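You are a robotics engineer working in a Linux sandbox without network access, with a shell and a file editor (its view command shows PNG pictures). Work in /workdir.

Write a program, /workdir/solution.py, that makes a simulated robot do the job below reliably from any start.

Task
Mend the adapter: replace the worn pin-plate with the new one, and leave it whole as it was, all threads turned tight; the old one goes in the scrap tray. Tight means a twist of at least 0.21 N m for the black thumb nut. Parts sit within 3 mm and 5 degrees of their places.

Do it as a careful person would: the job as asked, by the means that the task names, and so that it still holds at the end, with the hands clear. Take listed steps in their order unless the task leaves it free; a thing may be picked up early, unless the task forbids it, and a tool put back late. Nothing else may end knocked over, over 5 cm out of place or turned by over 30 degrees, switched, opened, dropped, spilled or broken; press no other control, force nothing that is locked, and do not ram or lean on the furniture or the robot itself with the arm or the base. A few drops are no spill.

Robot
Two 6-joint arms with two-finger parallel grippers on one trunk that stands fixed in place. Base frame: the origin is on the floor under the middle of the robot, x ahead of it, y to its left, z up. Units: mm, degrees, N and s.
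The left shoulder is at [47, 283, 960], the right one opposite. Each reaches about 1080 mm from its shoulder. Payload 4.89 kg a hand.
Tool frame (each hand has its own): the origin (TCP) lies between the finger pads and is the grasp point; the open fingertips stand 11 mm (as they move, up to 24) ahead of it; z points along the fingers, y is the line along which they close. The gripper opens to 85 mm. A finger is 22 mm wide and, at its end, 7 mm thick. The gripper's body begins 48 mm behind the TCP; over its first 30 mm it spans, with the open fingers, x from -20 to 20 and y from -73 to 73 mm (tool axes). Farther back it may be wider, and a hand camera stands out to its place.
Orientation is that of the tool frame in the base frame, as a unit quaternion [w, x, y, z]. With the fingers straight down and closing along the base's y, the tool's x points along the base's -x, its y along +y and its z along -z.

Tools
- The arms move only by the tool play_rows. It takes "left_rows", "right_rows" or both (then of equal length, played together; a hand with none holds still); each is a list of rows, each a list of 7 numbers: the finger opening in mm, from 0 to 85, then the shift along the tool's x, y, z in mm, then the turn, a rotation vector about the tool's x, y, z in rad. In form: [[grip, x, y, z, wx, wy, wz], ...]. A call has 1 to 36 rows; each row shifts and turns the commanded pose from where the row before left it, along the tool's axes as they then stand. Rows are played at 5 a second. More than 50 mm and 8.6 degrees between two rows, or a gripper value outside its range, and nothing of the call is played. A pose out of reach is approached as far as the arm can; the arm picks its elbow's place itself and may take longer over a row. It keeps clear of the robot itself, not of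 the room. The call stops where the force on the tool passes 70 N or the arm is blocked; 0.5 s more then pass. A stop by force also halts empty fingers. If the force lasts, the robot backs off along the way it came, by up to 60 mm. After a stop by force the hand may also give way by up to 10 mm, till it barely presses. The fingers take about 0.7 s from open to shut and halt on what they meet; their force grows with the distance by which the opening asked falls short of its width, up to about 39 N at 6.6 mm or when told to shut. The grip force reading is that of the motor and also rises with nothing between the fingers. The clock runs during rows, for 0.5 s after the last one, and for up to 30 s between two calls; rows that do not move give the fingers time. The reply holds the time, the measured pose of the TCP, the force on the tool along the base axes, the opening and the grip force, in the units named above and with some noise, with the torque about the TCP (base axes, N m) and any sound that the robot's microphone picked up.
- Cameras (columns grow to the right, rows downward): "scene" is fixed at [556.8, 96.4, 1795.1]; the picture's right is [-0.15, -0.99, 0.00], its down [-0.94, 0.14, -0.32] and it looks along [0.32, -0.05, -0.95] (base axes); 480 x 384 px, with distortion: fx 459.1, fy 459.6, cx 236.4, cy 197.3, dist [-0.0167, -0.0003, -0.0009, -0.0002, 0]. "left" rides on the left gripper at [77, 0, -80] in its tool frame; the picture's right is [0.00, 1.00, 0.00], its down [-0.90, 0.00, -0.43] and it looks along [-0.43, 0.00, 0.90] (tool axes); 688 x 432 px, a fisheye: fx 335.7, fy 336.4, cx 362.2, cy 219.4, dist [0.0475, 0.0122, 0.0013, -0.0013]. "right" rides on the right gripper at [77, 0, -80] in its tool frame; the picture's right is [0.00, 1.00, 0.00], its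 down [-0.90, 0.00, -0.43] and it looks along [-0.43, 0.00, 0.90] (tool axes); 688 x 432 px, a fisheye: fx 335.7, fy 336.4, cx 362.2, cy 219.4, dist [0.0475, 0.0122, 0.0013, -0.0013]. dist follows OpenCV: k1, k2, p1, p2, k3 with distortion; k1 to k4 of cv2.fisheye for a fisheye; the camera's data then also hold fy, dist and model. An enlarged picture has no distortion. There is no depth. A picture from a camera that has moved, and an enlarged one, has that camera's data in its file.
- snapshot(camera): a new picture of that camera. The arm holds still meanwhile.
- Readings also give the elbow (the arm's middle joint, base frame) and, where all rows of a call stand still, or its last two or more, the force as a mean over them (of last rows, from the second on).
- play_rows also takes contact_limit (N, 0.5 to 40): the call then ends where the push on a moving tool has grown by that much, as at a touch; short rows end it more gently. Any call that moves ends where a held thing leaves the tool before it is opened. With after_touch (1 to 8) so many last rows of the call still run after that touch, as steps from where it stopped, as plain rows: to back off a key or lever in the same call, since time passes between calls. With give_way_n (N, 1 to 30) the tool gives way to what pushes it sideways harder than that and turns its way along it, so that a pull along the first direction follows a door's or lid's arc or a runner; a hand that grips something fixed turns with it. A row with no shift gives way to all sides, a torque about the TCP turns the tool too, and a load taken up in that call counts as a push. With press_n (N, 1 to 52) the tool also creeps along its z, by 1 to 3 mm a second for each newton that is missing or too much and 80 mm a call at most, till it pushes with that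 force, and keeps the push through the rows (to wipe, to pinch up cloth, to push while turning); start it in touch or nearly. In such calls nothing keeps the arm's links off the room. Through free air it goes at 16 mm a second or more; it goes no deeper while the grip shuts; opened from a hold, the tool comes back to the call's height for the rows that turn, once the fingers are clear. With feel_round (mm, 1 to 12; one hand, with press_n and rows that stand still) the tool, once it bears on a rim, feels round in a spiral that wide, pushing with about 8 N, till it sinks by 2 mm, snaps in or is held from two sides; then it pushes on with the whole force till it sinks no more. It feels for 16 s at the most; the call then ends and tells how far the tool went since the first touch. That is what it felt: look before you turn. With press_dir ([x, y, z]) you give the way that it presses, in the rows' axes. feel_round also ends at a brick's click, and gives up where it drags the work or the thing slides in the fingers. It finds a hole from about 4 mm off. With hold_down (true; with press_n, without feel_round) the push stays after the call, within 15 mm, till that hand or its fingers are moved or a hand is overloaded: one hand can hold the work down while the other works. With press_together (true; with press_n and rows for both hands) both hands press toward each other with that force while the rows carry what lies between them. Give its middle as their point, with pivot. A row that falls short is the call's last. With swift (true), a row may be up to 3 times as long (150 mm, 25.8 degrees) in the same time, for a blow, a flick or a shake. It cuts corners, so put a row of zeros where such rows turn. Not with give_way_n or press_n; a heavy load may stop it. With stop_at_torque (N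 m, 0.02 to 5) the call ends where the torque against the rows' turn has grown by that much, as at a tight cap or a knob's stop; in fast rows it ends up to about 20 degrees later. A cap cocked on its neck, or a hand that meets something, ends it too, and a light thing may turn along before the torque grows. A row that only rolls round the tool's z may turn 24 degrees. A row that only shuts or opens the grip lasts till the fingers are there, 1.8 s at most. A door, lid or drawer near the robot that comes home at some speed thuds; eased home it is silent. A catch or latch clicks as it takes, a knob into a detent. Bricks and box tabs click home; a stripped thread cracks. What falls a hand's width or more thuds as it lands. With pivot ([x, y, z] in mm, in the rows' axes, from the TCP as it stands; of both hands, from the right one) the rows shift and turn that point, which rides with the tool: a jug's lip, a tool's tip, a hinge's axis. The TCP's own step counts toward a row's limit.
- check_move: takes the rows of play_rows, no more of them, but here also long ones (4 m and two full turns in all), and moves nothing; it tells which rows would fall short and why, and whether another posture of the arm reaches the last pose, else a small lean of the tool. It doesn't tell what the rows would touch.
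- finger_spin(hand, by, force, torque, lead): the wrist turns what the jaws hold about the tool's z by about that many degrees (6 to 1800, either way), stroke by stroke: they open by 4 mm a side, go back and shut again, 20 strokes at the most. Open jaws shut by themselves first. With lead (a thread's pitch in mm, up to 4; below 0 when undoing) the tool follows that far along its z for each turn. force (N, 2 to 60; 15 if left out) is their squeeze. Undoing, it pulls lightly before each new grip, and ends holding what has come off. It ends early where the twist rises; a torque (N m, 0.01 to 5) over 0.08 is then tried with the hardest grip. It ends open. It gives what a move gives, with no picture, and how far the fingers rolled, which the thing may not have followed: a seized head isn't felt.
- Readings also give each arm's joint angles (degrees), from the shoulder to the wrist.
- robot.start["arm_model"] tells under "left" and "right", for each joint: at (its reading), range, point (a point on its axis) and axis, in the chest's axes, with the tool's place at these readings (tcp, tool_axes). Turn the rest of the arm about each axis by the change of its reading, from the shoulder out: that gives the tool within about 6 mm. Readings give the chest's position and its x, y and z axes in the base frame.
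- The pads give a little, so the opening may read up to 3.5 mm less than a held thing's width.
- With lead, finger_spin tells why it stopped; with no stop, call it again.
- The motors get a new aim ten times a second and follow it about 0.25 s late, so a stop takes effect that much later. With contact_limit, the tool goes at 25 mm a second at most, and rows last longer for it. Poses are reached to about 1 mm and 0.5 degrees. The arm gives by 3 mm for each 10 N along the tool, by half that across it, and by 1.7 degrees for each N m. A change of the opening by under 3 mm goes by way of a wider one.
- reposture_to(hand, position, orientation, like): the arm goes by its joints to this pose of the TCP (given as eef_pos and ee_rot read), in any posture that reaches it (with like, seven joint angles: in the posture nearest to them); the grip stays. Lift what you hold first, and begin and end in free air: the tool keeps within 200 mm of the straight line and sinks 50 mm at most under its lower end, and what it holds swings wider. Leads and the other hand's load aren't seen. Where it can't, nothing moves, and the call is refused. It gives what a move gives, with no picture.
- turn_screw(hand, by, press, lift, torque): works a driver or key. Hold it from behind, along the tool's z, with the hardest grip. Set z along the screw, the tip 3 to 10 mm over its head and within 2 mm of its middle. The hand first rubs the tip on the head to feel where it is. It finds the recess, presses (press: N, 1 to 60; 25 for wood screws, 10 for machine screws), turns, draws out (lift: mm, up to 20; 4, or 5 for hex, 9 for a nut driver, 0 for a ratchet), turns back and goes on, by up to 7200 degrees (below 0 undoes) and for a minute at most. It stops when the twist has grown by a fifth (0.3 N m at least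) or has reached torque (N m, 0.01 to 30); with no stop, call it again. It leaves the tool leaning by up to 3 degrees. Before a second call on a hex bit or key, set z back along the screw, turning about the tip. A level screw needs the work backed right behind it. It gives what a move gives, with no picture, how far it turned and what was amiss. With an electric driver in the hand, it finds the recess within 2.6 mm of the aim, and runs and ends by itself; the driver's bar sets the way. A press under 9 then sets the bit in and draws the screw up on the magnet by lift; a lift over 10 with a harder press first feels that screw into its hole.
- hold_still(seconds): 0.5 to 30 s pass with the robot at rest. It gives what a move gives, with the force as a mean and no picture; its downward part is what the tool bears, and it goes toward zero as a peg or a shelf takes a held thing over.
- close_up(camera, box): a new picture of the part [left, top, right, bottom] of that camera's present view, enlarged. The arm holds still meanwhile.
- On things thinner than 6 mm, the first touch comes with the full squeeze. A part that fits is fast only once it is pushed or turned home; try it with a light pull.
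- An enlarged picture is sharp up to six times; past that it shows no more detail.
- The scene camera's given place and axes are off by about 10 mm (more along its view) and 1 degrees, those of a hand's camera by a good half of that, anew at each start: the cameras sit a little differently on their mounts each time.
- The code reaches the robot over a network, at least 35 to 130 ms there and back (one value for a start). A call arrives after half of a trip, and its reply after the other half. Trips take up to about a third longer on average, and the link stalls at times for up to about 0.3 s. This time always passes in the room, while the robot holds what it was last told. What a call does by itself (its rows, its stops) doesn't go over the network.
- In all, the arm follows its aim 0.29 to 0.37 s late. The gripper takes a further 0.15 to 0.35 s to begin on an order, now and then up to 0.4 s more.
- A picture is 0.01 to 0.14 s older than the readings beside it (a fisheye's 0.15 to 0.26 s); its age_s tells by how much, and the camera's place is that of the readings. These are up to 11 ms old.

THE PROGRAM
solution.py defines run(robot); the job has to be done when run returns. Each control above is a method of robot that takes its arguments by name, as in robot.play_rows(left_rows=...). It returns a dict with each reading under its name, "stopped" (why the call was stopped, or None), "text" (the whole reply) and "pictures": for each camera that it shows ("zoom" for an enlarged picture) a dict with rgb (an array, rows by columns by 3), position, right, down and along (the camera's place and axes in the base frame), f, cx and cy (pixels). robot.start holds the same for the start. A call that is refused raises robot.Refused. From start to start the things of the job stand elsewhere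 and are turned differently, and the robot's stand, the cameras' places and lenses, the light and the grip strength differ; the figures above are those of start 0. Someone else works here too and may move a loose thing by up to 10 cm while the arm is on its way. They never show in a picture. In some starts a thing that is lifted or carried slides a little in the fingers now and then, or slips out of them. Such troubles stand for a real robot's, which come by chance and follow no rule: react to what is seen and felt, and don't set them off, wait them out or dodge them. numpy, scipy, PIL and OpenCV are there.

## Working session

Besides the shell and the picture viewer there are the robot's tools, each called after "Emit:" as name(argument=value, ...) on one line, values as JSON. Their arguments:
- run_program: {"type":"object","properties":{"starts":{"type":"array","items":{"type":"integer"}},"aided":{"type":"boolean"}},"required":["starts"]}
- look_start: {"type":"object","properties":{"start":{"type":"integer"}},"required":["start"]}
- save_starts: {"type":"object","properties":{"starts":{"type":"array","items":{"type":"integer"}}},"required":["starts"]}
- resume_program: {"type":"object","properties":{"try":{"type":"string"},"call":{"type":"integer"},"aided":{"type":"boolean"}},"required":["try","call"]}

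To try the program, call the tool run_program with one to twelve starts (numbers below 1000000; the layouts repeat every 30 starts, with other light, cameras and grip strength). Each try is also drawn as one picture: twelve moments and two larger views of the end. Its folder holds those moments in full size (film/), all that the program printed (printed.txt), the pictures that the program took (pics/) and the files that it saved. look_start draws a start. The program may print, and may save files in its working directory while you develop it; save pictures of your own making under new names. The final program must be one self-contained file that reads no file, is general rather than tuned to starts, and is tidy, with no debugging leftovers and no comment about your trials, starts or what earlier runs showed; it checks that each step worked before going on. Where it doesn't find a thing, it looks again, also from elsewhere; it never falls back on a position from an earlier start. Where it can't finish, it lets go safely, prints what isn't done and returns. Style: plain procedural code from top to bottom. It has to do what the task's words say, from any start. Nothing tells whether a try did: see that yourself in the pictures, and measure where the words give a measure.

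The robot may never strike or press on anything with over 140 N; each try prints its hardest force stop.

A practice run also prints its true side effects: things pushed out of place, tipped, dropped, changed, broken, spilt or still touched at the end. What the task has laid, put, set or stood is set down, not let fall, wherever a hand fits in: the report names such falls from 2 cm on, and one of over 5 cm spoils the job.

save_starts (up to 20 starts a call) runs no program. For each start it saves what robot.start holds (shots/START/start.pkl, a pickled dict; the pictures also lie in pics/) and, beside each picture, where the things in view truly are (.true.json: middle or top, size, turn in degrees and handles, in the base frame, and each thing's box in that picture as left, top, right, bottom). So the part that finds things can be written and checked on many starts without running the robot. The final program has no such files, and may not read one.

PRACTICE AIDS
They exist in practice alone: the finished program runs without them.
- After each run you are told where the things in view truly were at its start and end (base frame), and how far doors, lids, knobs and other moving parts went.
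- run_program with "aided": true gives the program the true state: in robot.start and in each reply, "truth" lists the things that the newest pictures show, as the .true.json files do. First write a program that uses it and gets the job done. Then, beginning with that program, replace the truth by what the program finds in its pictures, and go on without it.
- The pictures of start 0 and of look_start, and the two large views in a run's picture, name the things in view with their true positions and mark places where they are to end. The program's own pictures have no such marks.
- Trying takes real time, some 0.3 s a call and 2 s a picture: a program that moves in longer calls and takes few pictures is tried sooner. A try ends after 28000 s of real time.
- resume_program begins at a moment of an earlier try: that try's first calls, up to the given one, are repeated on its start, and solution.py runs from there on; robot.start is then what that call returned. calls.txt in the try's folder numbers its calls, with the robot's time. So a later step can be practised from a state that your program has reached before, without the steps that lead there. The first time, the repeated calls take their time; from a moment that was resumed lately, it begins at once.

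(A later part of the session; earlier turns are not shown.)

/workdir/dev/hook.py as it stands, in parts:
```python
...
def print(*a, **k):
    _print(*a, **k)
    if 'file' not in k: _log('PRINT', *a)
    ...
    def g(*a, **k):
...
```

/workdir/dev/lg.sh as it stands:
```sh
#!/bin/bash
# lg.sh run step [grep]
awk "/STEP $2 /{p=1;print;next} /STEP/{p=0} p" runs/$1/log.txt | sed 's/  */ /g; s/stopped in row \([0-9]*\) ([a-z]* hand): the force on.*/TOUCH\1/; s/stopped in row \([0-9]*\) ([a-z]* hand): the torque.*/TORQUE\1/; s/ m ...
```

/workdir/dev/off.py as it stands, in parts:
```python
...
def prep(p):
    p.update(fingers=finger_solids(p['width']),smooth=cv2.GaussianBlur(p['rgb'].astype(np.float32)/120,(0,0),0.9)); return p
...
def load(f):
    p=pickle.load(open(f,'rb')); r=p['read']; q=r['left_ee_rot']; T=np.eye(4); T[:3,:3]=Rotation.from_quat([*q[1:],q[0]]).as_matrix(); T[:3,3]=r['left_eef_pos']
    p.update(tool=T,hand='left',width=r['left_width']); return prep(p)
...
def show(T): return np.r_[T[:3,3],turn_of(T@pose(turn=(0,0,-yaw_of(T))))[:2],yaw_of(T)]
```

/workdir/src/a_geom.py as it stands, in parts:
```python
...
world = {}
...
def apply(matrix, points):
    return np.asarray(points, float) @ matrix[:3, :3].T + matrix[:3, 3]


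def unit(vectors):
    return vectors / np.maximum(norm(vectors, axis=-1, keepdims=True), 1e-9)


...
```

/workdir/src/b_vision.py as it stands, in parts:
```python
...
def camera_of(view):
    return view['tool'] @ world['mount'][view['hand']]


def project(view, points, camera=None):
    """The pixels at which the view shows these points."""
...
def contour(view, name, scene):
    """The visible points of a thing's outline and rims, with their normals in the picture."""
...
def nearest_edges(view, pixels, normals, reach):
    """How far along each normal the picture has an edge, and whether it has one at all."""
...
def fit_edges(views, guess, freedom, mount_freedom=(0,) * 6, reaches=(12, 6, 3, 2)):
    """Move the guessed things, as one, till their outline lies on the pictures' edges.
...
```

View /workdir/dev/m1.png

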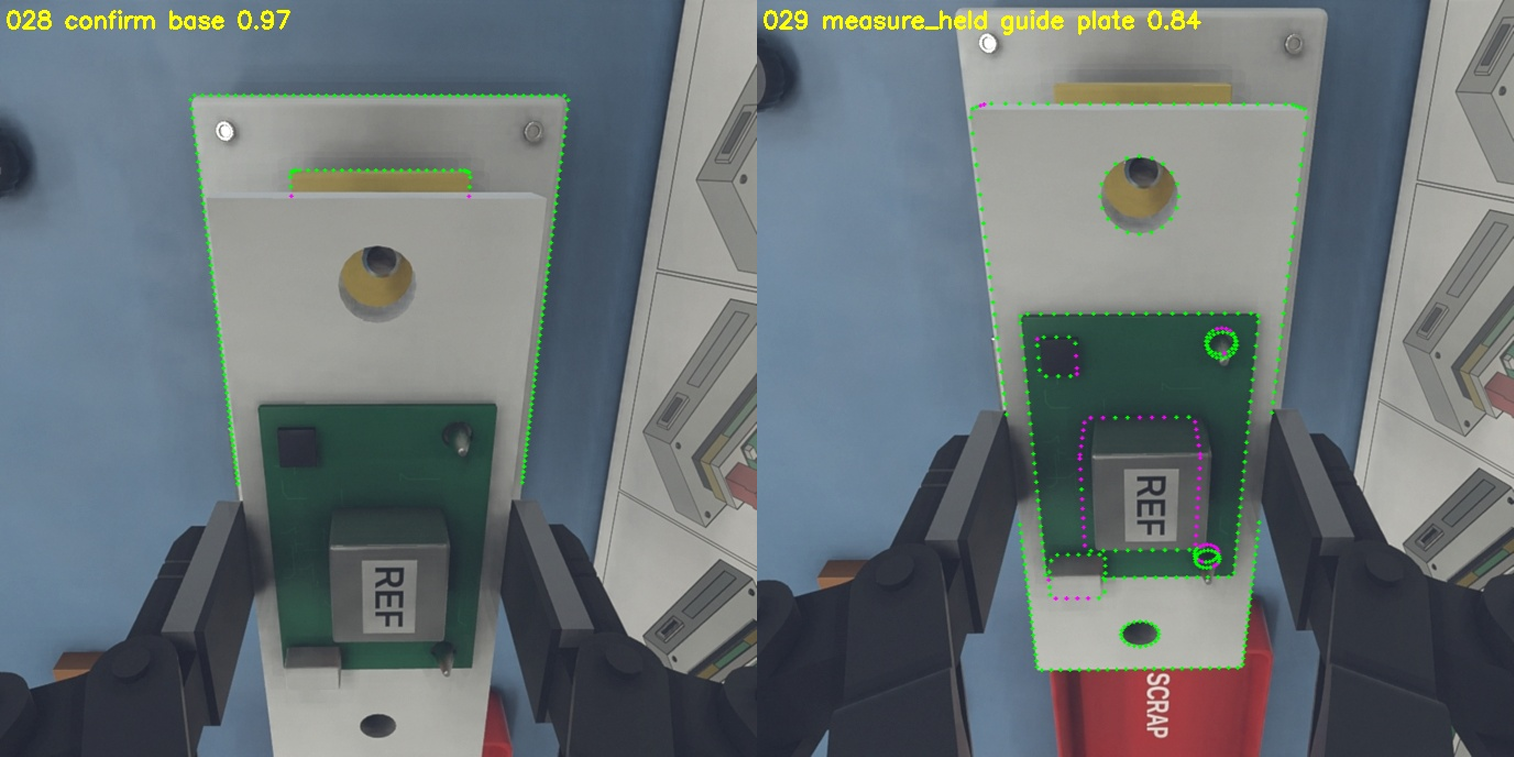

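```bash
cd /workdir; bash dev/lg.sh 011_start3 10 "measure_held|lower|screw_down|tighten|on_thread|PRINT|close_on" 200| grep -v "twist tighten" | sed 's/ l / /; s/ d \[[^]]*\]//' | cut -d' ' -f2,4-40 | head -64; bash dev/lg.sh 011_start3 14 "FIT|lower|PRINT" | head -9
```

```text
410 set_grip close_on 3 [688.6 226.4 767.6] [180.5 -0.2 -0.2] q 5.7 F [-0.2 -0.3 0.4] Mz 0.0 w 29.7
414 FIT 051 measure_held second nut 0.69 1 [833.84 99.33 864.42 -0.61 -0.38 -26.6 ] ([707.0 301.0 748.0] 33.0 0) ([834.0 99.0 873.0] -161.0 1)
414 FIT 052 measure_held second nut 0.76 18 [831.56 100.44 861.96 0.15 1.13 -26.65] ([707.0 301.0 748.0] 33.0 0) ([834.0 99.0 873.0] -161.0 1)
419 lower 12 [837.4 97.3 883.1] [333.4 -0.2 -1.4] q 166.8 F [-0.2 0.4 0.3] Mz 0.03 w 28.9 TOUCH8
420 roll screw_down 16 [835.6 98.9 879.1] [-0.2 -0.6 -0.5] q -167.1 F [-7.9 2.9 -1.3] Mz -0.02 w 28.9
421 on_thread 3 [835.6 98.9 879.1] [-0.2 -0.6 -0.5] q -167.1 F [-4.4 2.8 -6.4] Mz -0.07 w 28.9
422 on_thread 3 [835.6 98.9 879.1] [-0.2 -0.5 -0.5] q -167.1 F [-8.1 1.7 -2.1] Mz 0.02 w 28.9
426 set_grip close_on 3 [835.0 99.1 878.0] [333.9 -0.1 -0.1] q 167.2 F [-1.4 -0.7 0.8] Mz -0.02 w 29.1
427 roll screw_down 16 [835.0 99.1 876.7] [-0.3 0.1 -0.1] q -166.9 F [1.4 1.1 2.2] Mz 0.04 w 29.1
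431 set_grip close_on 3 [834.9 99.0 876.6] [333.7 0.1 -0.1] q 167.0 F [1.4 2.0 -0.3] Mz 0.0 w 29.5
432 roll screw_down 16 [834.9 99.0 875.5] [-0.3 -0. -0.1] q -167.0 F [0.3 0.6 0.0] Mz 0.02 w 29.5
436 set_grip close_on 3 [835.3 98.9 875.6] [333.7 -0.1 0. ] q 166.9 F [-0.6 -3.2 0.2] Mz 0.03 w 29.9
437 roll screw_down 16 [835.4 99.1 874.3] [ 0.1 -0.2 -0.1] q -166.6 F [-0.4 -1.1 0.2] Mz 0.01 w 29.9
441 set_grip close_on 3 [834.9 99.1 873.9] [334. 0.1 -0.1] q 167.4 F [0.7 2.3 -0.3] Mz -0.04 w 30.0
442 roll screw_down 16 [834.6 98.9 872.9] [-0.6 0.1 -0. ] q -167.3 F [3.0 1.9 2.4] Mz 0.02 w 30.0
446 set_grip close_on 3 [835.0 99.1 872.4] [333.8 -0. -0.1] q 167.1 F [1.1 1.4 1.1] Mz -0.02 w 29.5
447 roll screw_down 16 [834.9 99.0 871.2] [-0.3 0. -0. ] q -167.0 F [2.5 -1.8 0.4] Mz 0.01 w 29.5
451 set_grip close_on 3 [834.5 99.3 871.3] [333.9 0.1 0.2] q 167.2 F [-0.2 0.5 -0.4] Mz 0.0 w 29.6
452 roll screw_down 16 [834.3 99.1 870.1] [-0.5 0.1 0.1] q -167.2 F [2.1 -2.3 -0.6] Mz 0.05 w 29.6
456 set_grip close_on 3 [835.3 99.0 870.7] [333.5 0. -0. ] q 166.8 F [-1.3 -3.2 1.3] Mz 0.01 w 29.3
457 roll screw_down 16 [834.8 98.8 870.3] [206.3 -0.1 -0. ] q 39.6 F [-0.2 -0.9 -0.3] Mz -0.08 w 29.3 TORQUE8
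458 tighten screw_down 0 [834.8 98.8 870.3] [208.4 0. -0.1] q 41.7 F [-1.2 0.8 1.3] Mz 0.0 w 29.3
459 tighten screw_down 0 [834.8 98.8 870.3] [208.4 -0.1 -0.1] q 41.8 F [1.6 0.4 0.5] Mz -0.01 w 29.3
460 tighten screw_down 0 [834.8 98.8 870.3] [208.5 0. -0.1] q 41.8 F [0.5 -1.3 0.0] Mz -0.01 w 29.3
461 roll tighten 3 [834.8 98.8 870.3] [203.7 0. -0.1] q 37.0 F [-2.6 1.3 1.3] Mz 0.14 w 29.3
462 tighten screw_down 0 [834.7 98.8 870.3] [203.5 0. -0.1] q 36.9 F [2.2 -1.3 0.3] Mz 0.04 w 29.3
463 tighten screw_down 0 [834.8 98.8 870.3] [203.5 0. -0.1] q 36.9 F [-0.7 -0.8 0.0] Mz 0.09 w 29.3
464 tighten screw_down 0 [834.7 98.8 870.3] [203.5 0. -0.1] q 36.9 F [1.9 -0.6 -0.1] Mz -0.03 w 29.3
465 roll tighten 3 [834.8 98.8 870.2] [198.8 -0. 0.1] q 32.1 F [-1.1 -1.1 0.2] Mz 0.09 w 29.3
466 tighten screw_down 0 [834.8 98.8 870.2] [198.8 0.1 0.1] q 32.0 F [-2.5 0.2 0.0] Mz 0.11 w 29.3
467 tighten screw_down 0 [834.8 98.8 870.2] [198.8 0.1 0.1] q 32.0 F [-3.4 0.4 -0.5] Mz 0.09 w 29.3
468 tighten screw_down 0 [834.8 98.8 870.2] [198.8 0.1 0.1] q 32.0 F [-4.5 0.1 1.7] Mz 0.09 w 29.3
469 roll tighten 3 [834.8 98.9 870.2] [193.8 -0. 0.1] q 27.1 F [0.8 -2.7 0.3] Mz 0.14 w 29.3
470 tighten screw_down 0 [834.8 98.8 870.2] [193.6 -0. 0.1] q 26.9 F [-1.3 1.6 2.5] Mz 0.22 w 29.3
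471 tighten screw_down 0 [834.8 98.9 870.2] [193.6 -0. 0.1] q 26.9 F [0.9 -0.2 -0.2] Mz 0.04 w 29.3
472 tighten screw_down 0 [834.8 98.9 870.2] [193.6 -0. 0.1] q 26.9 F [0.5 -1.4 0.3] Mz 0.03 w 29.3
473 roll tighten 3 [834.8 98.8 870.1] [188.9 0.1 0.2] q 22.2 F [-0.1 1.7 -0.3] Mz 0.17 w 29.3
474 tighten screw_down 0 [834.8 98.8 870.0] [188.7 0.1 0.2] q 22.0 F [-0.4 -0.1 0.0] Mz 0.16 w 29.3
475 tighten screw_down 0 [834.8 98.8 869.9] [188.6 0.1 0.2] q 22.0 F [0.1 2.8 0.3] Mz 0.13 w 29.3
476 tighten screw_down 0 [834.8 98.9 869.8] [188.7 0.1 0.2] q 22.0 F [0.2 -1.0 -0.4] Mz 0.18 w 29.3
477 roll tighten 3 [834.7 98.9 869.7] [184. -0. 0.1] q 17.3 F [2.8 -1.9 -0.7] Mz 0.3 w 29.3
478 tighten screw_down 0 [834.7 98.9 869.6] [183.8 -0.2 0.1] q 17.1 F [2.3 -3.5 -0.2] Mz 0.21 w 29.3
479 tighten screw_down 0 [834.7 99.0 869.5] [183.8 -0.2 0.1] q 17.0 F [2.5 -6.8 0.3] Mz 0.02 w 29.3
480 tighten screw_down 0 [834.7 99.0 869.4] [183.8 -0.2 0.1] q 17.0 F [1.8 -4.5 0.3] Mz 0.05 w 29.3
481 roll tighten 3 [834.7 98.9 869.2] [179.1 -0.1 0.1] q 12.3 F [0.8 1.0 -0.2] Mz 0.36 w 29.3
482 tighten screw_down 0 [834.6 98.9 869.0] [178.9 -0.1 0.1] q 12.1 F [0.7 1.1 -0.2] Mz 0.3 w 29.3
483 tighten screw_down 0 [834.6 98.9 869.0] [178.9 -0.1 0.1] q 12.1 F [-1.1 3.2 -0.7] Mz 0.28 w 29.3
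484 tighten screw_down 0 [834.6 99.0 869.0] [178.9 -0.2 0.1] q 12.0 F [-1.9 0.8 0.4] Mz 0.16 w 29.3
485 roll tighten 3 [834.6 99.0 869.0] [174. -0.1 0.2] q 7.3 F [-0.4 -1.2 -6.2] Mz 0.25 w 29.3
486 tighten screw_down 0 [834.6 99.0 869.2] [173.9 -0.1 0.2] q 7.2 F [0.4 0.9 -7.4] Mz 0.37 w 29.3
487 tighten screw_down 0 [834.6 99.0 869.3] [173.9 -0.1 0.2] q 7.1 F [-2.2 0.8 -5.0] Mz 0.16 w 29.3
488 tighten screw_down 0 [834.6 99.0 869.3] [173.9 -0.1 0.2] q 7.1 F [0.2 -2.1 -7.4] Mz 0.22 w 29.3
489 roll tighten 3 [834.7 98.9 869.4] [169.6 0. 0.1] q 2.8 F [-4.8 0.2 -3.8] Mz 0.39 w 29.3
490 tighten screw_down 0 [834.8 98.9 869.4] [169.2 0. 0.2] q 2.5 F [-3.3 -0.3 -3.4] Mz 0.33 w 29.3
491 tighten screw_down 0 [834.9 99.0 869.4] [169.1 -0.1 0.2] q 2.3 F [-4.9 -4.8 -3.3] Mz 0.14 w 29.3
492 tighten screw_down 0 [835.0 98.9 869.4] [169.1 -0.2 0.3] q 2.3 F [-4.0 -0.4 -2.4] Mz 0.22 w 29.3
493 roll tighten 3 [835.0 98.9 869.5] [164.4 -0. -0.1] q -2.2 F [0.0 -0.7 -5.0] Mz 0.65 w 29.3
494 tighten screw_down 0 [835.0 98.9 869.5] [164.1 -0. -0.1] q -2.6 F [-2.7 -0.4 -3.0] Mz 0.23 w 29.3
495 tighten screw_down 0 [835.0 98.9 869.5] [164. -0. -0.1] q -2.7 F [-2.4 -0.2 -3.6] Mz 0.24 w 29.3
496 tighten screw_down 0 [835.0 98.9 869.5] [163.9 -0. -0.1] q -2.7 F [-1.1 -1.1 -2.7] Mz 0.18 w 29.3
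497 roll tighten 3 [835.5 98.9 869.2] [159.3 0. 0. ] q -7.4 F [-0.2 -1.2 -7.3] Mz 0.49 w 29.6
498 tighten screw_down 0 [835.5 98.9 869.1] [159. -0. -0.] q -7.7 F [0.7 0.7 -8.6] Mz 0.35 w 29.6
499 tighten screw_down 0 [835.5 98.9 869.1] [158.8 0. 0. ] q -7.9 F [1.1 1.3 -8.5] Mz 0.27 w 29.6
500 tighten screw_down 0 [835.5 98.9 869.1] [158.8 0. 0. ] q -7.9 F [0.1 0.9 -7.6] Mz 0.25 w 29.6
 890 1416.9 FIT 063 confirm worn pin-plate 0.53 2 [684.87 -96.88 740.15 0. 0. 89.97] d [ 0.62 0.12 0. 0. 0. -0.12] ([684.0 -97.0 751.0] -90.0 0)
 891 1416.9 FIT 064 spot worn pin-plate 0.88 4 [684.97 -98.07 740.15 0. 0. 90.46] d [1.93 0.03 0. 0. 0. 0.46] ([684.0 -97.0 751.0] -90.0 0)
 905 1437.5 FIT 065 confirm scrap tray 0.82 1 [ 845.31 -156.38 740.15 0. 0. 89.83] d [-0.57 0.68 0. 0. 0. -0.24] ([845.0 -155.0 757.0] -90.0 0)
 906 1437.5 FIT 066 measure_held worn pin-plate 0.97 1 [ 845.18 -154.47 789.61 0.33 -0.15 89.82] d [ 1.24 -0.76 2.45 0.01 -0.16 0. ] ([845.0 -154.0 798.0] -90.0 0)
 908 1442.5 lower r 13 [845.9 -156.0 768.2] [89.8 -0.2 0.3] q 99.3 F [-0.5 0.1 -1.7] Mz 0.01 w 49.9
 909 1444.1 lower r 10 [845.4 -156.8 767.5] [89.8 -0.1 0.2] q 99.3 F [-0.6 0.5 0.9] Mz -0.05 w 49.9 TOUCH5
 911 1447.2 lower r 12 [846.0 -157.7 767.3] [89.8 -0.1 0.2] q 99.2 F [-0.7 0.0 0.2] Mz -0.01 w 49.9 TOUCH6
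 913 1450.5 lower r 12 [846.3 -156.8 767.6] [89.8 -0.2 0.2] q 99.3 F [0.2 0.2 0.0] Mz 0.02 w 49.9 TOUCH6
 914 1451.8 PRINT Trying again: the worn pin-plate has not come to rest at the right height.
```

```bash
cd /workdir; cat >> dev/off.py <<'E'
def loadfit(f):
    d=pickle.load(open(f,'rb')); v=d['view']; v['rgb']=cv2.imdecode(v['png'],1); prep(v); world.update(d['world']); return v,d
def fits(pattern,runs='runs/011*'):
    import re
    for r in sorted(glob.glob(runs)):
        step=0;seen=set()
        for l in open(r+'/log.txt'):
            if 'STEP' in l: step=int(l.split()[3])
            if 'FIT' in l and re.search(pattern,l) and step not in seen:
                seen.add(step); yield f"{r}/f{l.split()[3]}.pkl",step
def resid(v,name,reach=6):
    sc=world['at']; P,n=contour(v,name,sc); px=project(v,P); off,ok=nearest_edges(v,px,n,reach)
    d=(P-camera_of(v)[:3,3])@camera_of(v)[:3,2]; L=apply(inv(sc[name]),P)
    nw=(n@camera_of(v)[:3,:2].T)@sc[name][:3,:3]
    return L[ok],(off*d/v['f'])[ok],nw[ok]
E
python - <<'E'
exec(open('dev/off.py').read())
# nuts: fit with z fixed, then look at radial residuals
for pat in ('confirm .* nut','measure_held .* nut'):
  for f,step in fits(pat):
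    if 'held' in pat and step<10: continue
    v,d=loadfit(f); g=d['guesses'][0]; name=next(iter(g))
    ft=fit_edges([v],g,(4,4,0,0,0,0),reaches=(28,12,6,4)); world['at'].update(ft)
    L,r,nw=resid(v,name,8); rad=norm(L[:,:2],axis=1); out=np.sign(np.sum(nw[:,:2]*L[:,:2],1)); eye=apply(inv(ft[name]),camera_of(v)[:3,3]); side=unit(L[:,:2])@unit(eye[:2])
    m=lambda k:'%5.2f'%np.mean((r*out)[k]) if k.any() else '  -  '
    print(f[14:],step,'near',m((rad>10)&(side>.5)),'far',m((rad>10)&(side<-.5)),'side',m((rad>10)&(abs(side)<.5)),'bore near/far/side',m((rad<6)&(side>.5)),m((rad<6)&(side<-.5)),m((rad<6)&(abs(side)<.5)),show(inv(g[name])@ft[name])[:2])
for f,step in fits('measure_held guide'):
    v,d=loadfit(f); g=d['guesses'][0]; world['at'].update(g)
    print(f[14:],*[show(inv(g[n])@fit_edges([v],{n:g[n]},d['freedom'],reaches=(6,3,2))[n]) for n in g])
    for n in g:
        world['at'].update(fit_edges([v],{n:g[n]},(4,4,0,0,0,2),reaches=(6,3,2))); L,r,nw=resid(v,n,5); out=np.sign(np.sum(nw[:,:2]*L[:,:2],1)); a,b=(69,26) if 'g' in n else (33.5,21.5)
        print('    ',n,m(L[:,0]>a),m(L[:,0]<-a),m(L[:,1]>b),m(L[:,1]<-b),end='')
    print()
E
```

```text
16/f005.pkl 2 near -0.24 far -0.04 side -0.07 bore near/far/side -0.21 -0.13 -0.23 [0.31 0.51]
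16/f013.pkl 3 near -0.23 far -0.09 side -0.04 bore near/far/side -0.10 -0.22 -0.32 [-0.02  0.03]
18/f005.pkl 2 near -0.20 far -0.12 side -0.02 bore near/far/side -0.20 -0.25 -0.58 [0.24 0.28]
18/f009.pkl 3 near -0.12 far -0.12 side -0.02 bore near/far/side -0.07 -0.24 -0.57 [-0.03  0.1 ]
3/f005.pkl 2 near -0.21 far -0.06 side -0.04 bore near/far/side -0.17 -0.22 -0.24 [0.15 0.26]
3/f009.pkl 3 near -0.17 far  0.02 side -0.04 bore near/far/side -0.18 -0.19 -0.40 [-0.06 -0.31]
3/f049.pkl 10 near  0.09 far -0.05 side -0.09 bore near/far/side -0.18 -0.17 -0.21 [ 0.42 -1.55]
3/f054.pkl 11 near -0.27 far -0.04 side -0.20 bore near/far/side -0.17 -0.17 -0.12 [3.88 0.44]
4/f005.pkl 2 near -0.15 far  0.02 side -0.04 bore near/far/side -0.16 -0.16 -0.37 [ 0.58 -0.08]
4/f009.pkl 3 near -0.25 far -0.04 side -0.06 bore near/far/side -0.14 -0.16 -0.46 [0.17 0.04]
4/f035.pkl 10 near -0.29 far -0.03 side -0.14 bore near/far/side -0.19 -0.17 -0.18 [2.52 1.09]
4/f040.pkl 11 near -0.22 far -0.06 side -0.13 bore near/far/side -0.14 -0.20 -0.10 [2.94 1.29]
3/f051.pkl 10 near -0.36 far -0.02 side -0.28 bore near/far/side -0.01  0.48 -0.19 [-0.2   0.12]
3/f056.pkl 11 near -0.32 far -0.01 side -0.03 bore near/far/side  0.08  0.48  0.23 [-0.35  0.12]
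4/f037.pkl 10 near -0.21 far -0.07 side  0.12 bore near/far/side  0.05  0.29 -0.00 [-0.6  -0.47]
4/f042.pkl 11 near -0.33 far  0.00 side -0.28 bore near/far/side  0.01  0.10 -0.00 [-0.17  0.03]
18/f017.pkl [ 0.64 -0.05  0.7   0.    0.07  0.07] [ 0.45  0.19  0.24 -0.01  0.2   0.04]
     guide plate  0.02  0.72  0.03  0.37     board  0.30  0.07  0.03  0.07
18/f027.pkl [ 0.56  0.06  0.68 -0.01 -0.03  0.1 ] [ 0.32  0.29  0.23 -0.    0.16  0.1 ]
     guide plate -0.01  0.62  0.37  0.00     board  0.21  0.07  0.03  0.06
3/f017.pkl [ 0.39 -0.03  0.72 -0.01 -0.1   0.12] [ 0.04 -0.01  0.15 -0.    0.08  0.08]
     guide plate  0.02  0.54  0.03  0.38     board  0.14  0.06  0.02  0.03
3/f027.pkl [ 0.42  0.46  0.96  0.02 -0.11 -0.03] [0.1  0.44 0.28 0.01 0.17 0.01]
     guide plate -0.03  0.78 -0.02  0.53     board  0.28  0.04  0.05  0.06
4/f017.pkl [ 0.47  0.06  0.65  0.01 -0.04  0.51] [ 0.14 -0.06  0.07  0.01  0.19  0.47]
     guide plate  0.01  0.54  0.36  0.02     board  0.00  0.22 -0.01 -0.00
4/f029.pkl [ 0.08  0.27  0.55  0.01 -0.11 -0.03] [-0.28  0.13 -0.04  0.01  0.11 -0.11]
     guide plate  0.01  0.39  0.28  0.05     board  0.01  0.10 -0.03 -0.01
```

```bash
cd /workdir && ls && wc -l src/*.py dev/*.py && cat src/a_geom.py src/b_vision.py
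```

```text
dev
pics
runs
shots
solution.py
src
start0
  228 src/a_geom.py
  147 src/b_vision.py
  139 src/c_motion.py
  178 src/d_find.py
  278 src/e_handle.py
   53 src/f_job.py
   66 dev/base.py
   71 dev/base2.py
   14 dev/build.py
   32 dev/collect.py
   22 dev/cols.py
   72 dev/hook.py
   35 dev/meas.py
   27 dev/meas2.py
   12 dev/mont.py
    7 dev/mp.py
   36 dev/off.py
   11 dev/summ.py
   10 dev/t1.py
   21 dev/t2.py
   13 dev/t3.py
   21 dev/t4.py
   17 dev/t5.py
 1510 total
"""Replace the worn pin-plate of the board adapter and put the old one in the scrap tray.

Things are located by fitting their outlines to pictures from the hand cameras, whose mounts
are measured first. A pose is a 4 x 4 matrix; lengths are in mm and angles in degrees.
"""
from itertools import cycle, product

import cv2
import numpy as np
from numpy.linalg import inv, norm
from scipy.spatial.transform import Rotation

WORKER, HELPER = 'left', 'right'    # the hand on the adapter's side, and that on the tray's
RESTS = {WORKER: (600, 380, 1080), HELPER: (550, -380, 1080)}
LOOKOUTS = {WORKER: ((750, 280), (750, 50), (780, 480), (640, 250)),
            HELPER: ((800, -200), (740, -20), (640, -200))}
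BENCH_GUESS = 740.0      # usual bench height; the real one is measured
POST_X = 56.0            # the posts stand this far from the adapter's middle
POST_TOP = 115.0
THREAD = 7.0             # how far a nut runs on its thread
PITCH = 1.25
WRIST = 167.0            # how far the wrist is rolled either way
TWIST_AIM = 0.32         # N m
TWIST_ENOUGH = 0.25      # N m: the 0.21 asked for, and the sensor's noise
CLEAR = 10.0             # kept over other things on the way
HOVER = 25.0             # the last look before a grip is taken from this much higher
GOOD_FIT = 0.6           # share of a thing's outline that a picture has to confirm

# The least and the most of hue, saturation and brightness, once the bench has its usual colour.
BENCH_COLOUR = (105, 126, 150)
COLOURS = {'bench': ((195, 0.19, 75), (232, 0.5, 400)), 'white': ((-60, 0, 95), (300, 0.17, 400)),
           'red': ((-20, 0.42, 50), (6, 1, 400)), 'brown': ((4, 0.18, 45), (38, 0.7, 400)),
           'yellow': ((39, 0.25, 90), (70, 1, 400)), 'green': ((120, 0.22, 40), (185, 1, 400)),
           'black': ((-60, 0, 0), (300, 0.29, 92))}
CELL = 2.5               # the size of a cell in the map of the bench
MAP = np.dstack(np.meshgrid(np.arange(450, 1150, CELL), np.arange(-500, 800, CELL)))

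world = {}


class Trouble(Exception):
    """A step has not worked."""


# ---------------------------------------------------------------- geometry

def pose(shift=(0, 0, 0), turn=(0, 0, 0)):
    """The pose with this position and this rotation vector."""
    matrix = np.eye(4)
    matrix[:3, :3] = cv2.Rodrigues(np.radians(np.array(turn, float)))[0]
    matrix[:3, 3] = shift
    return matrix


def turn_of(matrix):
    return Rotation.from_matrix(matrix[:3, :3]).as_rotvec(degrees=True)


def yaw_of(matrix):
    return np.degrees(np.arctan2(matrix[1, 0], matrix[0, 0]))


def tilt_of(matrix):
    return np.degrees(np.arccos(np.clip(matrix[2, 2], -1, 1)))


def raised(matrix, height):
    return pose((0, 0, height)) @ matrix


def apply(matrix, points):
    return np.asarray(points, float) @ matrix[:3, :3].T + matrix[:3, 3]


def unit(vectors):
    return vectors / np.maximum(norm(vectors, axis=-1, keepdims=True), 1e-9)


def prism(polygon, low, high, bevel):
    """A convex solid: its corners, its face planes and points along its edges.

    Each edge point comes with the edge's direction and the normals of its two faces.
    """
    count = len(polygon)
    foot, top = np.c_[polygon, np.full(count, low)], np.c_[polygon, np.full(count, high)]
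    up = np.array([0.0, 0.0, 1.0])
    sides = unit(np.cross(np.roll(foot, -1, 0) - foot, up))
    edges = []
    for i in range(count):
        j = (i + 1) % count
        for a, b, other in ((top[i], top[j], up), (foot[i], foot[j], -up),
                            (foot[j], top[j], sides[j])):
            steps = max(1, round(norm(b - a) / 2.5))
            edges += [(a + (b - a) * (k + 0.5) / steps, unit(b - a), sides[i], other)
                      for k in range(steps)]
    return {'corners': np.r_[foot, top], 'normals': np.r_[sides, [up, -up]], 'bevel': bevel,
            'offsets': np.r_[np.sum(sides * foot, 1), high, -low], 'edges': np.array(edges)}


def block(xs, ys, zs, bevel=0.3):
    (x0, x1), (y0, y1) = sorted(xs), sorted(ys)
    return prism(np.array([[x0, y0], [x1, y0], [x1, y1], [x0, y1]], float), *zs, bevel)


def circle(count):
    angles = np.arange(count) * 2 * np.pi / count
    return np.c_[np.cos(angles), np.sin(angles)]


def rod(x, radius, zs, sides=8, bevel=0.0):
    return prism([x, 0] + circle(sides) * radius / np.cos(np.pi / sides), *zs, bevel)


def bores(zs, *holes):
    """Points on the rims of holes given as (x, y, radius), each with the rim's direction."""
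    return np.array([((x + radius * c, y + radius * s, z), (-s, c, 0))
                     for x, y, radius in holes for z in zs for c, s in circle(20)]
                    ).reshape(-1, 2, 3)


# Each thing in its own frame: the origin under its middle, x toward the post with the collar.
# body: the solids that have its colours; extras: its other solids; seat: its place on the base;
# hold: the width, foot and top of what the fingers take; entry: the height over its seat from
# which it is free.
PIN_PLATE = {'body': [block((-70, 70), (-25, 25), (0, 12))], 'extras': [],
             'rims': bores((0, 12), (POST_X, 0, 7.0), (-POST_X, 0, 4.8)),
             'seat': (0, 0, 50), 'entry': POST_TOP - 50, 'hold': (50, 0, 12)}
NUT = {'body': [rod(0, 14.8, (5, 16), 32, 0.8), rod(0, 8, (0, 5), 16)], 'extras': [],
       'rims': bores((0, 16), (0, 0, 4.5)), 'colours': ['black'],
       'entry': POST_TOP - 104, 'hold': (29.5, 1.5, 16)}
THINGS = {
    'base': {'body': [block((-90, 90), (-57.5, 57.5), (3, 38), 2.5)],
             'extras': [block((-68, 68), (-20, 20), (38, 50)),
                        rod(POST_X, 4, (50, POST_TOP)), rod(-POST_X, 4, (50, POST_TOP))],
             'rims': bores(()), 'colours': ['white', 'red', 'green'], 'seat': (0, 0, 0)},
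    'worn pin-plate': dict(PIN_PLATE, colours=['brown']),
    'new pin-plate': dict(PIN_PLATE, colours=['yellow']),
    'guide plate': {'body': [block((-70, 70), (-27, 27), (0, 10))], 'extras': [],
                    'rims': bores((0, 10), (POST_X, 0, 6.7), (-POST_X, 0, 4.8)),
                    'colours': ['white', 'green'],
                    'seat': (0, 0, 62), 'entry': POST_TOP - 62, 'hold': (54, 0, 10)},
    'board': {'body': [block((-34, 34), (-22, 22), (0, 1.6))],
              'extras': [block((-12, 12), (-11, 11), (1.6, 13.6), 0.8),
                         block((22, 30), (12, 19), (1.6, 2.8)),
                         block((-33, -26), (8, 20), (1.6, 7.6))],
              'rims': bores((0, 1.6), (28, -15.5, 2.8), (-28, -15.5, 2.8)), 'colours': ['green'],
              'seat': (0, 0, 72), 'entry': 8, 'hold': (22, 2, 13.6)},
    'bridge': {'body': [block((-70, 70), (-12, 12), (22, 32), 0.6),
                        block((44, 68), (-12, 12), (0, 22), 0.6),
                        block((-68, -44), (-12, 12), (0, 22), 0.6)], 'extras': [],
               'rims': bores((0, 32), (POST_X, 0, 5.2), (-POST_X, 0, 5.2)), 'colours': ['red'],
               'seat': (0, 0, 72), 'entry': POST_TOP - 72, 'hold': (24, 16, 32)},
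    'first nut': dict(NUT, seat=(POST_X, 0, 104)),
    'second nut': dict(NUT, seat=(-POST_X, 0, 104)),
    'scrap tray': {'body': [block((-100, 100), (-60, 60), (0, 35), 1.5)], 'extras': [],
                   'rims': bores(()), 'colours': ['red']},
}
CAMERA_BODY = block((20, 110), (-30, 30), (-130, -55))
NUTS = ('first nut', 'second nut')
AS_FOUND = ('base', 'worn pin-plate', 'guide plate', 'board', 'bridge') + NUTS


def solids_of(name):
    return THINGS[name]['body'] + THINGS[name]['extras']


def points_of(name, at):
    """Points along all edges of a thing that has this pose."""
    return apply(at, np.vstack([solid['edges'][:, 0] for solid in solids_of(name)]))


def middle_of(name):
    corners = np.vstack([solid['corners'] for solid in THINGS[name]['body']])
    return (corners.min(0) + corners.max(0)) / 2


def fingertip(opening):
    """How far the fingertips stand ahead of the TCP; they swing on links as they shut."""
    return np.sqrt(57.5 ** 2 - (opening / 2 - 5.5) ** 2) - 33.0


def finger_solids(opening):
    tip, gap = fingertip(opening), opening / 2
    return [block((-wide, wide), (side * gap, side * (gap + thick)), zs)
            for side in (1, -1)
            for wide, thick, zs in ((11, 8, (tip - 10, tip)), (11, 15, (tip - 32, tip - 10)),
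                                    (20, max(31, 62 - gap), (-80, tip - 32)))]


def depth_in(solid, points):
    """How deep the deepest of the points lies in the solid; below zero if all are outside."""
    return (solid['offsets'] - points @ solid['normals'].T).min(1).max()


def shaded(points, eye, solid, grown):
    """Which points the solid, grown by that much, hides from the eye (all in its frame)."""
    room = solid['offsets'] + grown - solid['normals'] @ eye
    rate = (points - eye) @ solid['normals'].T
    crossing = room / np.where(np.abs(rate) < 1e-9, 1e-9, rate)
    enters = np.where(rate <= -1e-9, crossing, 0).max(1)
    leaves = np.where(rate > -1e-9, crossing, 1).min(1)
    return enters < np.minimum(leaves, 1)


def apart(one, other):
    return norm(one[:3, 3] - other[:3, 3])


def seat_of(name, carrier='base'):
    """Where a part belongs, going by a part that lies under it in the adapter."""
    return world['at'][carrier] @ pose(np.subtract(THINGS[name]['seat'], THINGS[carrier]['seat']))


def sits_on(name, carrier='base'):
    return ('seat' in THINGS[name] and 'seat' in THINGS[carrier]
            and THINGS[name]['seat'][2] > THINGS[carrier]['seat'][2]
            and apart(world['at'][name], seat_of(name, carrier)) < THREAD + 2)


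def with_riders(name, at):
    """The poses of a thing and of all that sits on it, once it has this pose."""
    if name not in world['at']:
        return {name: at}
    shift = at @ inv(world['at'][name])
    return {name: at, **{rider: shift @ place for rider, place in world['at'].items()
                         if sits_on(rider, name)}}


# ---------------------------------------------------------------- fitting things to pictures

def camera_of(view):
    return view['tool'] @ world['mount'][view['hand']]


def project(view, points, camera=None):
    """The pixels at which the view shows these points."""
    camera = camera_of(view) if camera is None else camera
    local = (points - camera[:3, 3]) @ camera[:3, :3]
    if view.get('model') == 'fisheye':
        aside = np.maximum(norm(local[:, :2], axis=1), 1e-9)
        angle = np.minimum(np.arctan2(aside, local[:, 2]), 1.4)
        scale = angle * np.polyval(np.r_[view['dist'][::-1], 1], angle ** 2) / aside
    else:
        scale = 1 / np.maximum(local[:, 2], 1.0)
    focal = np.array([view['f'], view.get('fy', view['f'])])
    return local[:, :2] * scale[:, None] * focal + [view['cx'], view['cy']]


def in_sight(view, points, scene):
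    """Which points lie in the picture, hidden neither by the fingers nor by a solid thing."""
    eye = camera_of(view)[:3, 3]
    pixels = project(view, points)
    seen = np.all((pixels > 4) & (pixels < np.array(view['rgb'].shape[1::-1]) - 5), axis=1)
    screens = [(view['tool'], view['fingers'], 1.0)]
    screens += [(at, solids_of(name), -0.8) for name, at in scene.items() if name != 'scrap tray']
    for at, solids, grown in screens:
        back = inv(at)
        for solid in solids:
            seen &= ~shaded(apply(back, points), apply(back, eye), solid, grown)
    return seen


def contour(view, name, scene):
    """The visible points of a thing's outline and rims, with their normals in the picture."""
    at, rims = scene[name], THINGS[name]['rims']
    eye = apply(inv(at), camera_of(view)[:3, 3])
    points, ways = [rims[:, 0]], [rims[:, 1]]
    for solid in solids_of(name):
        point, way, one, two = solid['edges'].transpose(1, 0, 2)
        sight = eye - point
        outline = np.sum(one * sight, 1) * np.sum(two * sight, 1) < 0
        out = unit(np.cross(way, sight))
        out *= np.sign(np.sum(out * (one + two), 1))[:, None]
        inset = (one + two) / (1 + np.sum(one * two, 1))[:, None]
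        points.append((point + solid['bevel'] * (out - inset))[outline])
        ways.append(way[outline])
    points, ways = np.vstack(points), np.vstack(ways)
    seen = in_sight(view, apply(at, points), scene)
    points, ahead = apply(at, points[seen]), apply(at, points[seen] + 0.1 * ways[seen])
    along = unit(project(view, ahead) - project(view, points))
    return points, along[:, ::-1] * [1, -1]


def nearest_edges(view, pixels, normals, reach):
    """How far along each normal the picture has an edge, and whether it has one at all."""
    steps = np.arange(-reach - 1.5, reach + 1.6, 0.5)
    profile = 0
    for aside in (-2, 0, 2):
        start = pixels + aside * normals[:, ::-1] * [1, -1]
        grid = (start[:, None] + steps[:, None] * normals[:, None]).astype(np.float32)
        profile += cv2.remap(view['smooth'], grid, None, cv2.INTER_CUBIC,
                             borderMode=cv2.BORDER_REPLICATE) / 3
    slope = norm(profile[:, 2:] - profile[:, :-2], axis=2)
    before, here, after = slope[:, :-2], slope[:, 1:-1], slope[:, 2:]
    steps = steps[2:-2]
    peaks = (here >= before) & (here > after) & (here > 0.02)
    merit = peaks * here * np.exp(-(steps / reach) ** 2)
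    rows, best = np.arange(len(pixels)), merit.argmax(1)
    before, here, after = before[rows, best], here[rows, best], after[rows, best]
    fine = 0.25 * (after - before) / np.maximum(2 * here - before - after, 1e-9)
    return steps[best] + np.clip(fine, -0.25, 0.25), peaks[rows, best]


def match_edges(views, names, scene, reach):
    """For each view: the outline points, their normals, the edges found and which were found."""
    matches = []
    for view in views:
        points, normals = map(np.vstack, zip(*[contour(view, name, scene) for name in names]))
        if len(points):
            pixels = project(view, points)
            offsets, found = nearest_edges(view, pixels, normals, reach)
            matches.append((view, points, normals, pixels + offsets[:, None] * normals, found))
    return matches


def support(views, guess):
    """The share of the guessed outline that lies on edges, in the direction where it is least."""
    expected, confirmed = np.eye(2) * 2, np.zeros((2, 2))
    for _, _, normals, _, found in match_edges(views, list(guess), {**world['at'], **guess}, 2):
        expected += normals.T @ normals
        confirmed += normals[found].T @ normals[found]
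    return np.linalg.eigvals(inv(expected) @ confirmed).real.min()


def fit_edges(views, guess, freedom, mount_freedom=(0,) * 6, reaches=(12, 6, 3, 2)):
    """Move the guessed things, as one, till their outline lies on the pictures' edges.

    freedom says how far the first thing may be off, along and about its own axes. With
    mount_freedom the camera's place on its hand is corrected as well. Returns the new poses.
    """
    hand, first = views[0]['hand'], next(iter(guess))
    pivot, mount = guess[first] @ pose(middle_of(first)), world['mount'][hand]
    spread = np.r_[freedom, mount_freedom].astype(float)
    basis = np.diag(spread)[spread > 0]
    amounts = np.zeros(len(basis))

    def changes(values):
        change = values @ basis
        return (pivot @ pose(change[:3], change[3:6]) @ inv(pivot),
                mount @ pose(change[6:9], change[9:]))

    def misses(values, matches, undo):
        shift, camera = changes(values)
        return np.concatenate([
            np.sum((project(view, apply(shift @ undo, points), view['tool'] @ camera) - edges)
                   * normals, 1)[found] for view, points, normals, edges, found in matches])

    fitted = guess
    for reach in reaches:
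        undo = inv(changes(amounts)[0])
        matches = match_edges(views, list(guess), {**world['at'], **fitted}, reach)
        if not matches:
            break
        miss = misses(amounts, matches, undo)
        slopes = np.array([(misses(amounts + nudge, matches, undo) - miss) / 1e-4
                           for nudge in np.eye(len(basis)) * 1e-4])
        step = np.zeros(len(basis))
        for tolerance in np.geomspace(reach, reach / 5, 8):
            weighted = slopes / (1 + ((miss + step @ slopes) / tolerance) ** 2) ** 2 / 8
            step = -np.linalg.solve(weighted @ slopes.T + np.eye(len(basis)),
                                    weighted @ miss + amounts)
        amounts += step
        shift, world['mount'][hand] = changes(amounts)
        fitted = {name: shift @ at for name, at in guess.items()}
    return fitted


def best_fit(view, guesses, freedom):
    """The support and the poses of whichever guess can be brought to fit the picture best."""
    fits = [fit_edges([view], guess, freedom, reaches=reaches)
            for guess in guesses for reaches in ((6, 3, 2), (28, 20, 12, 6, 3, 2))]
    return max(((support([view], fit), fit) for fit in fits), key=lambda pair: pair[0],
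               default=(0, {}))
```

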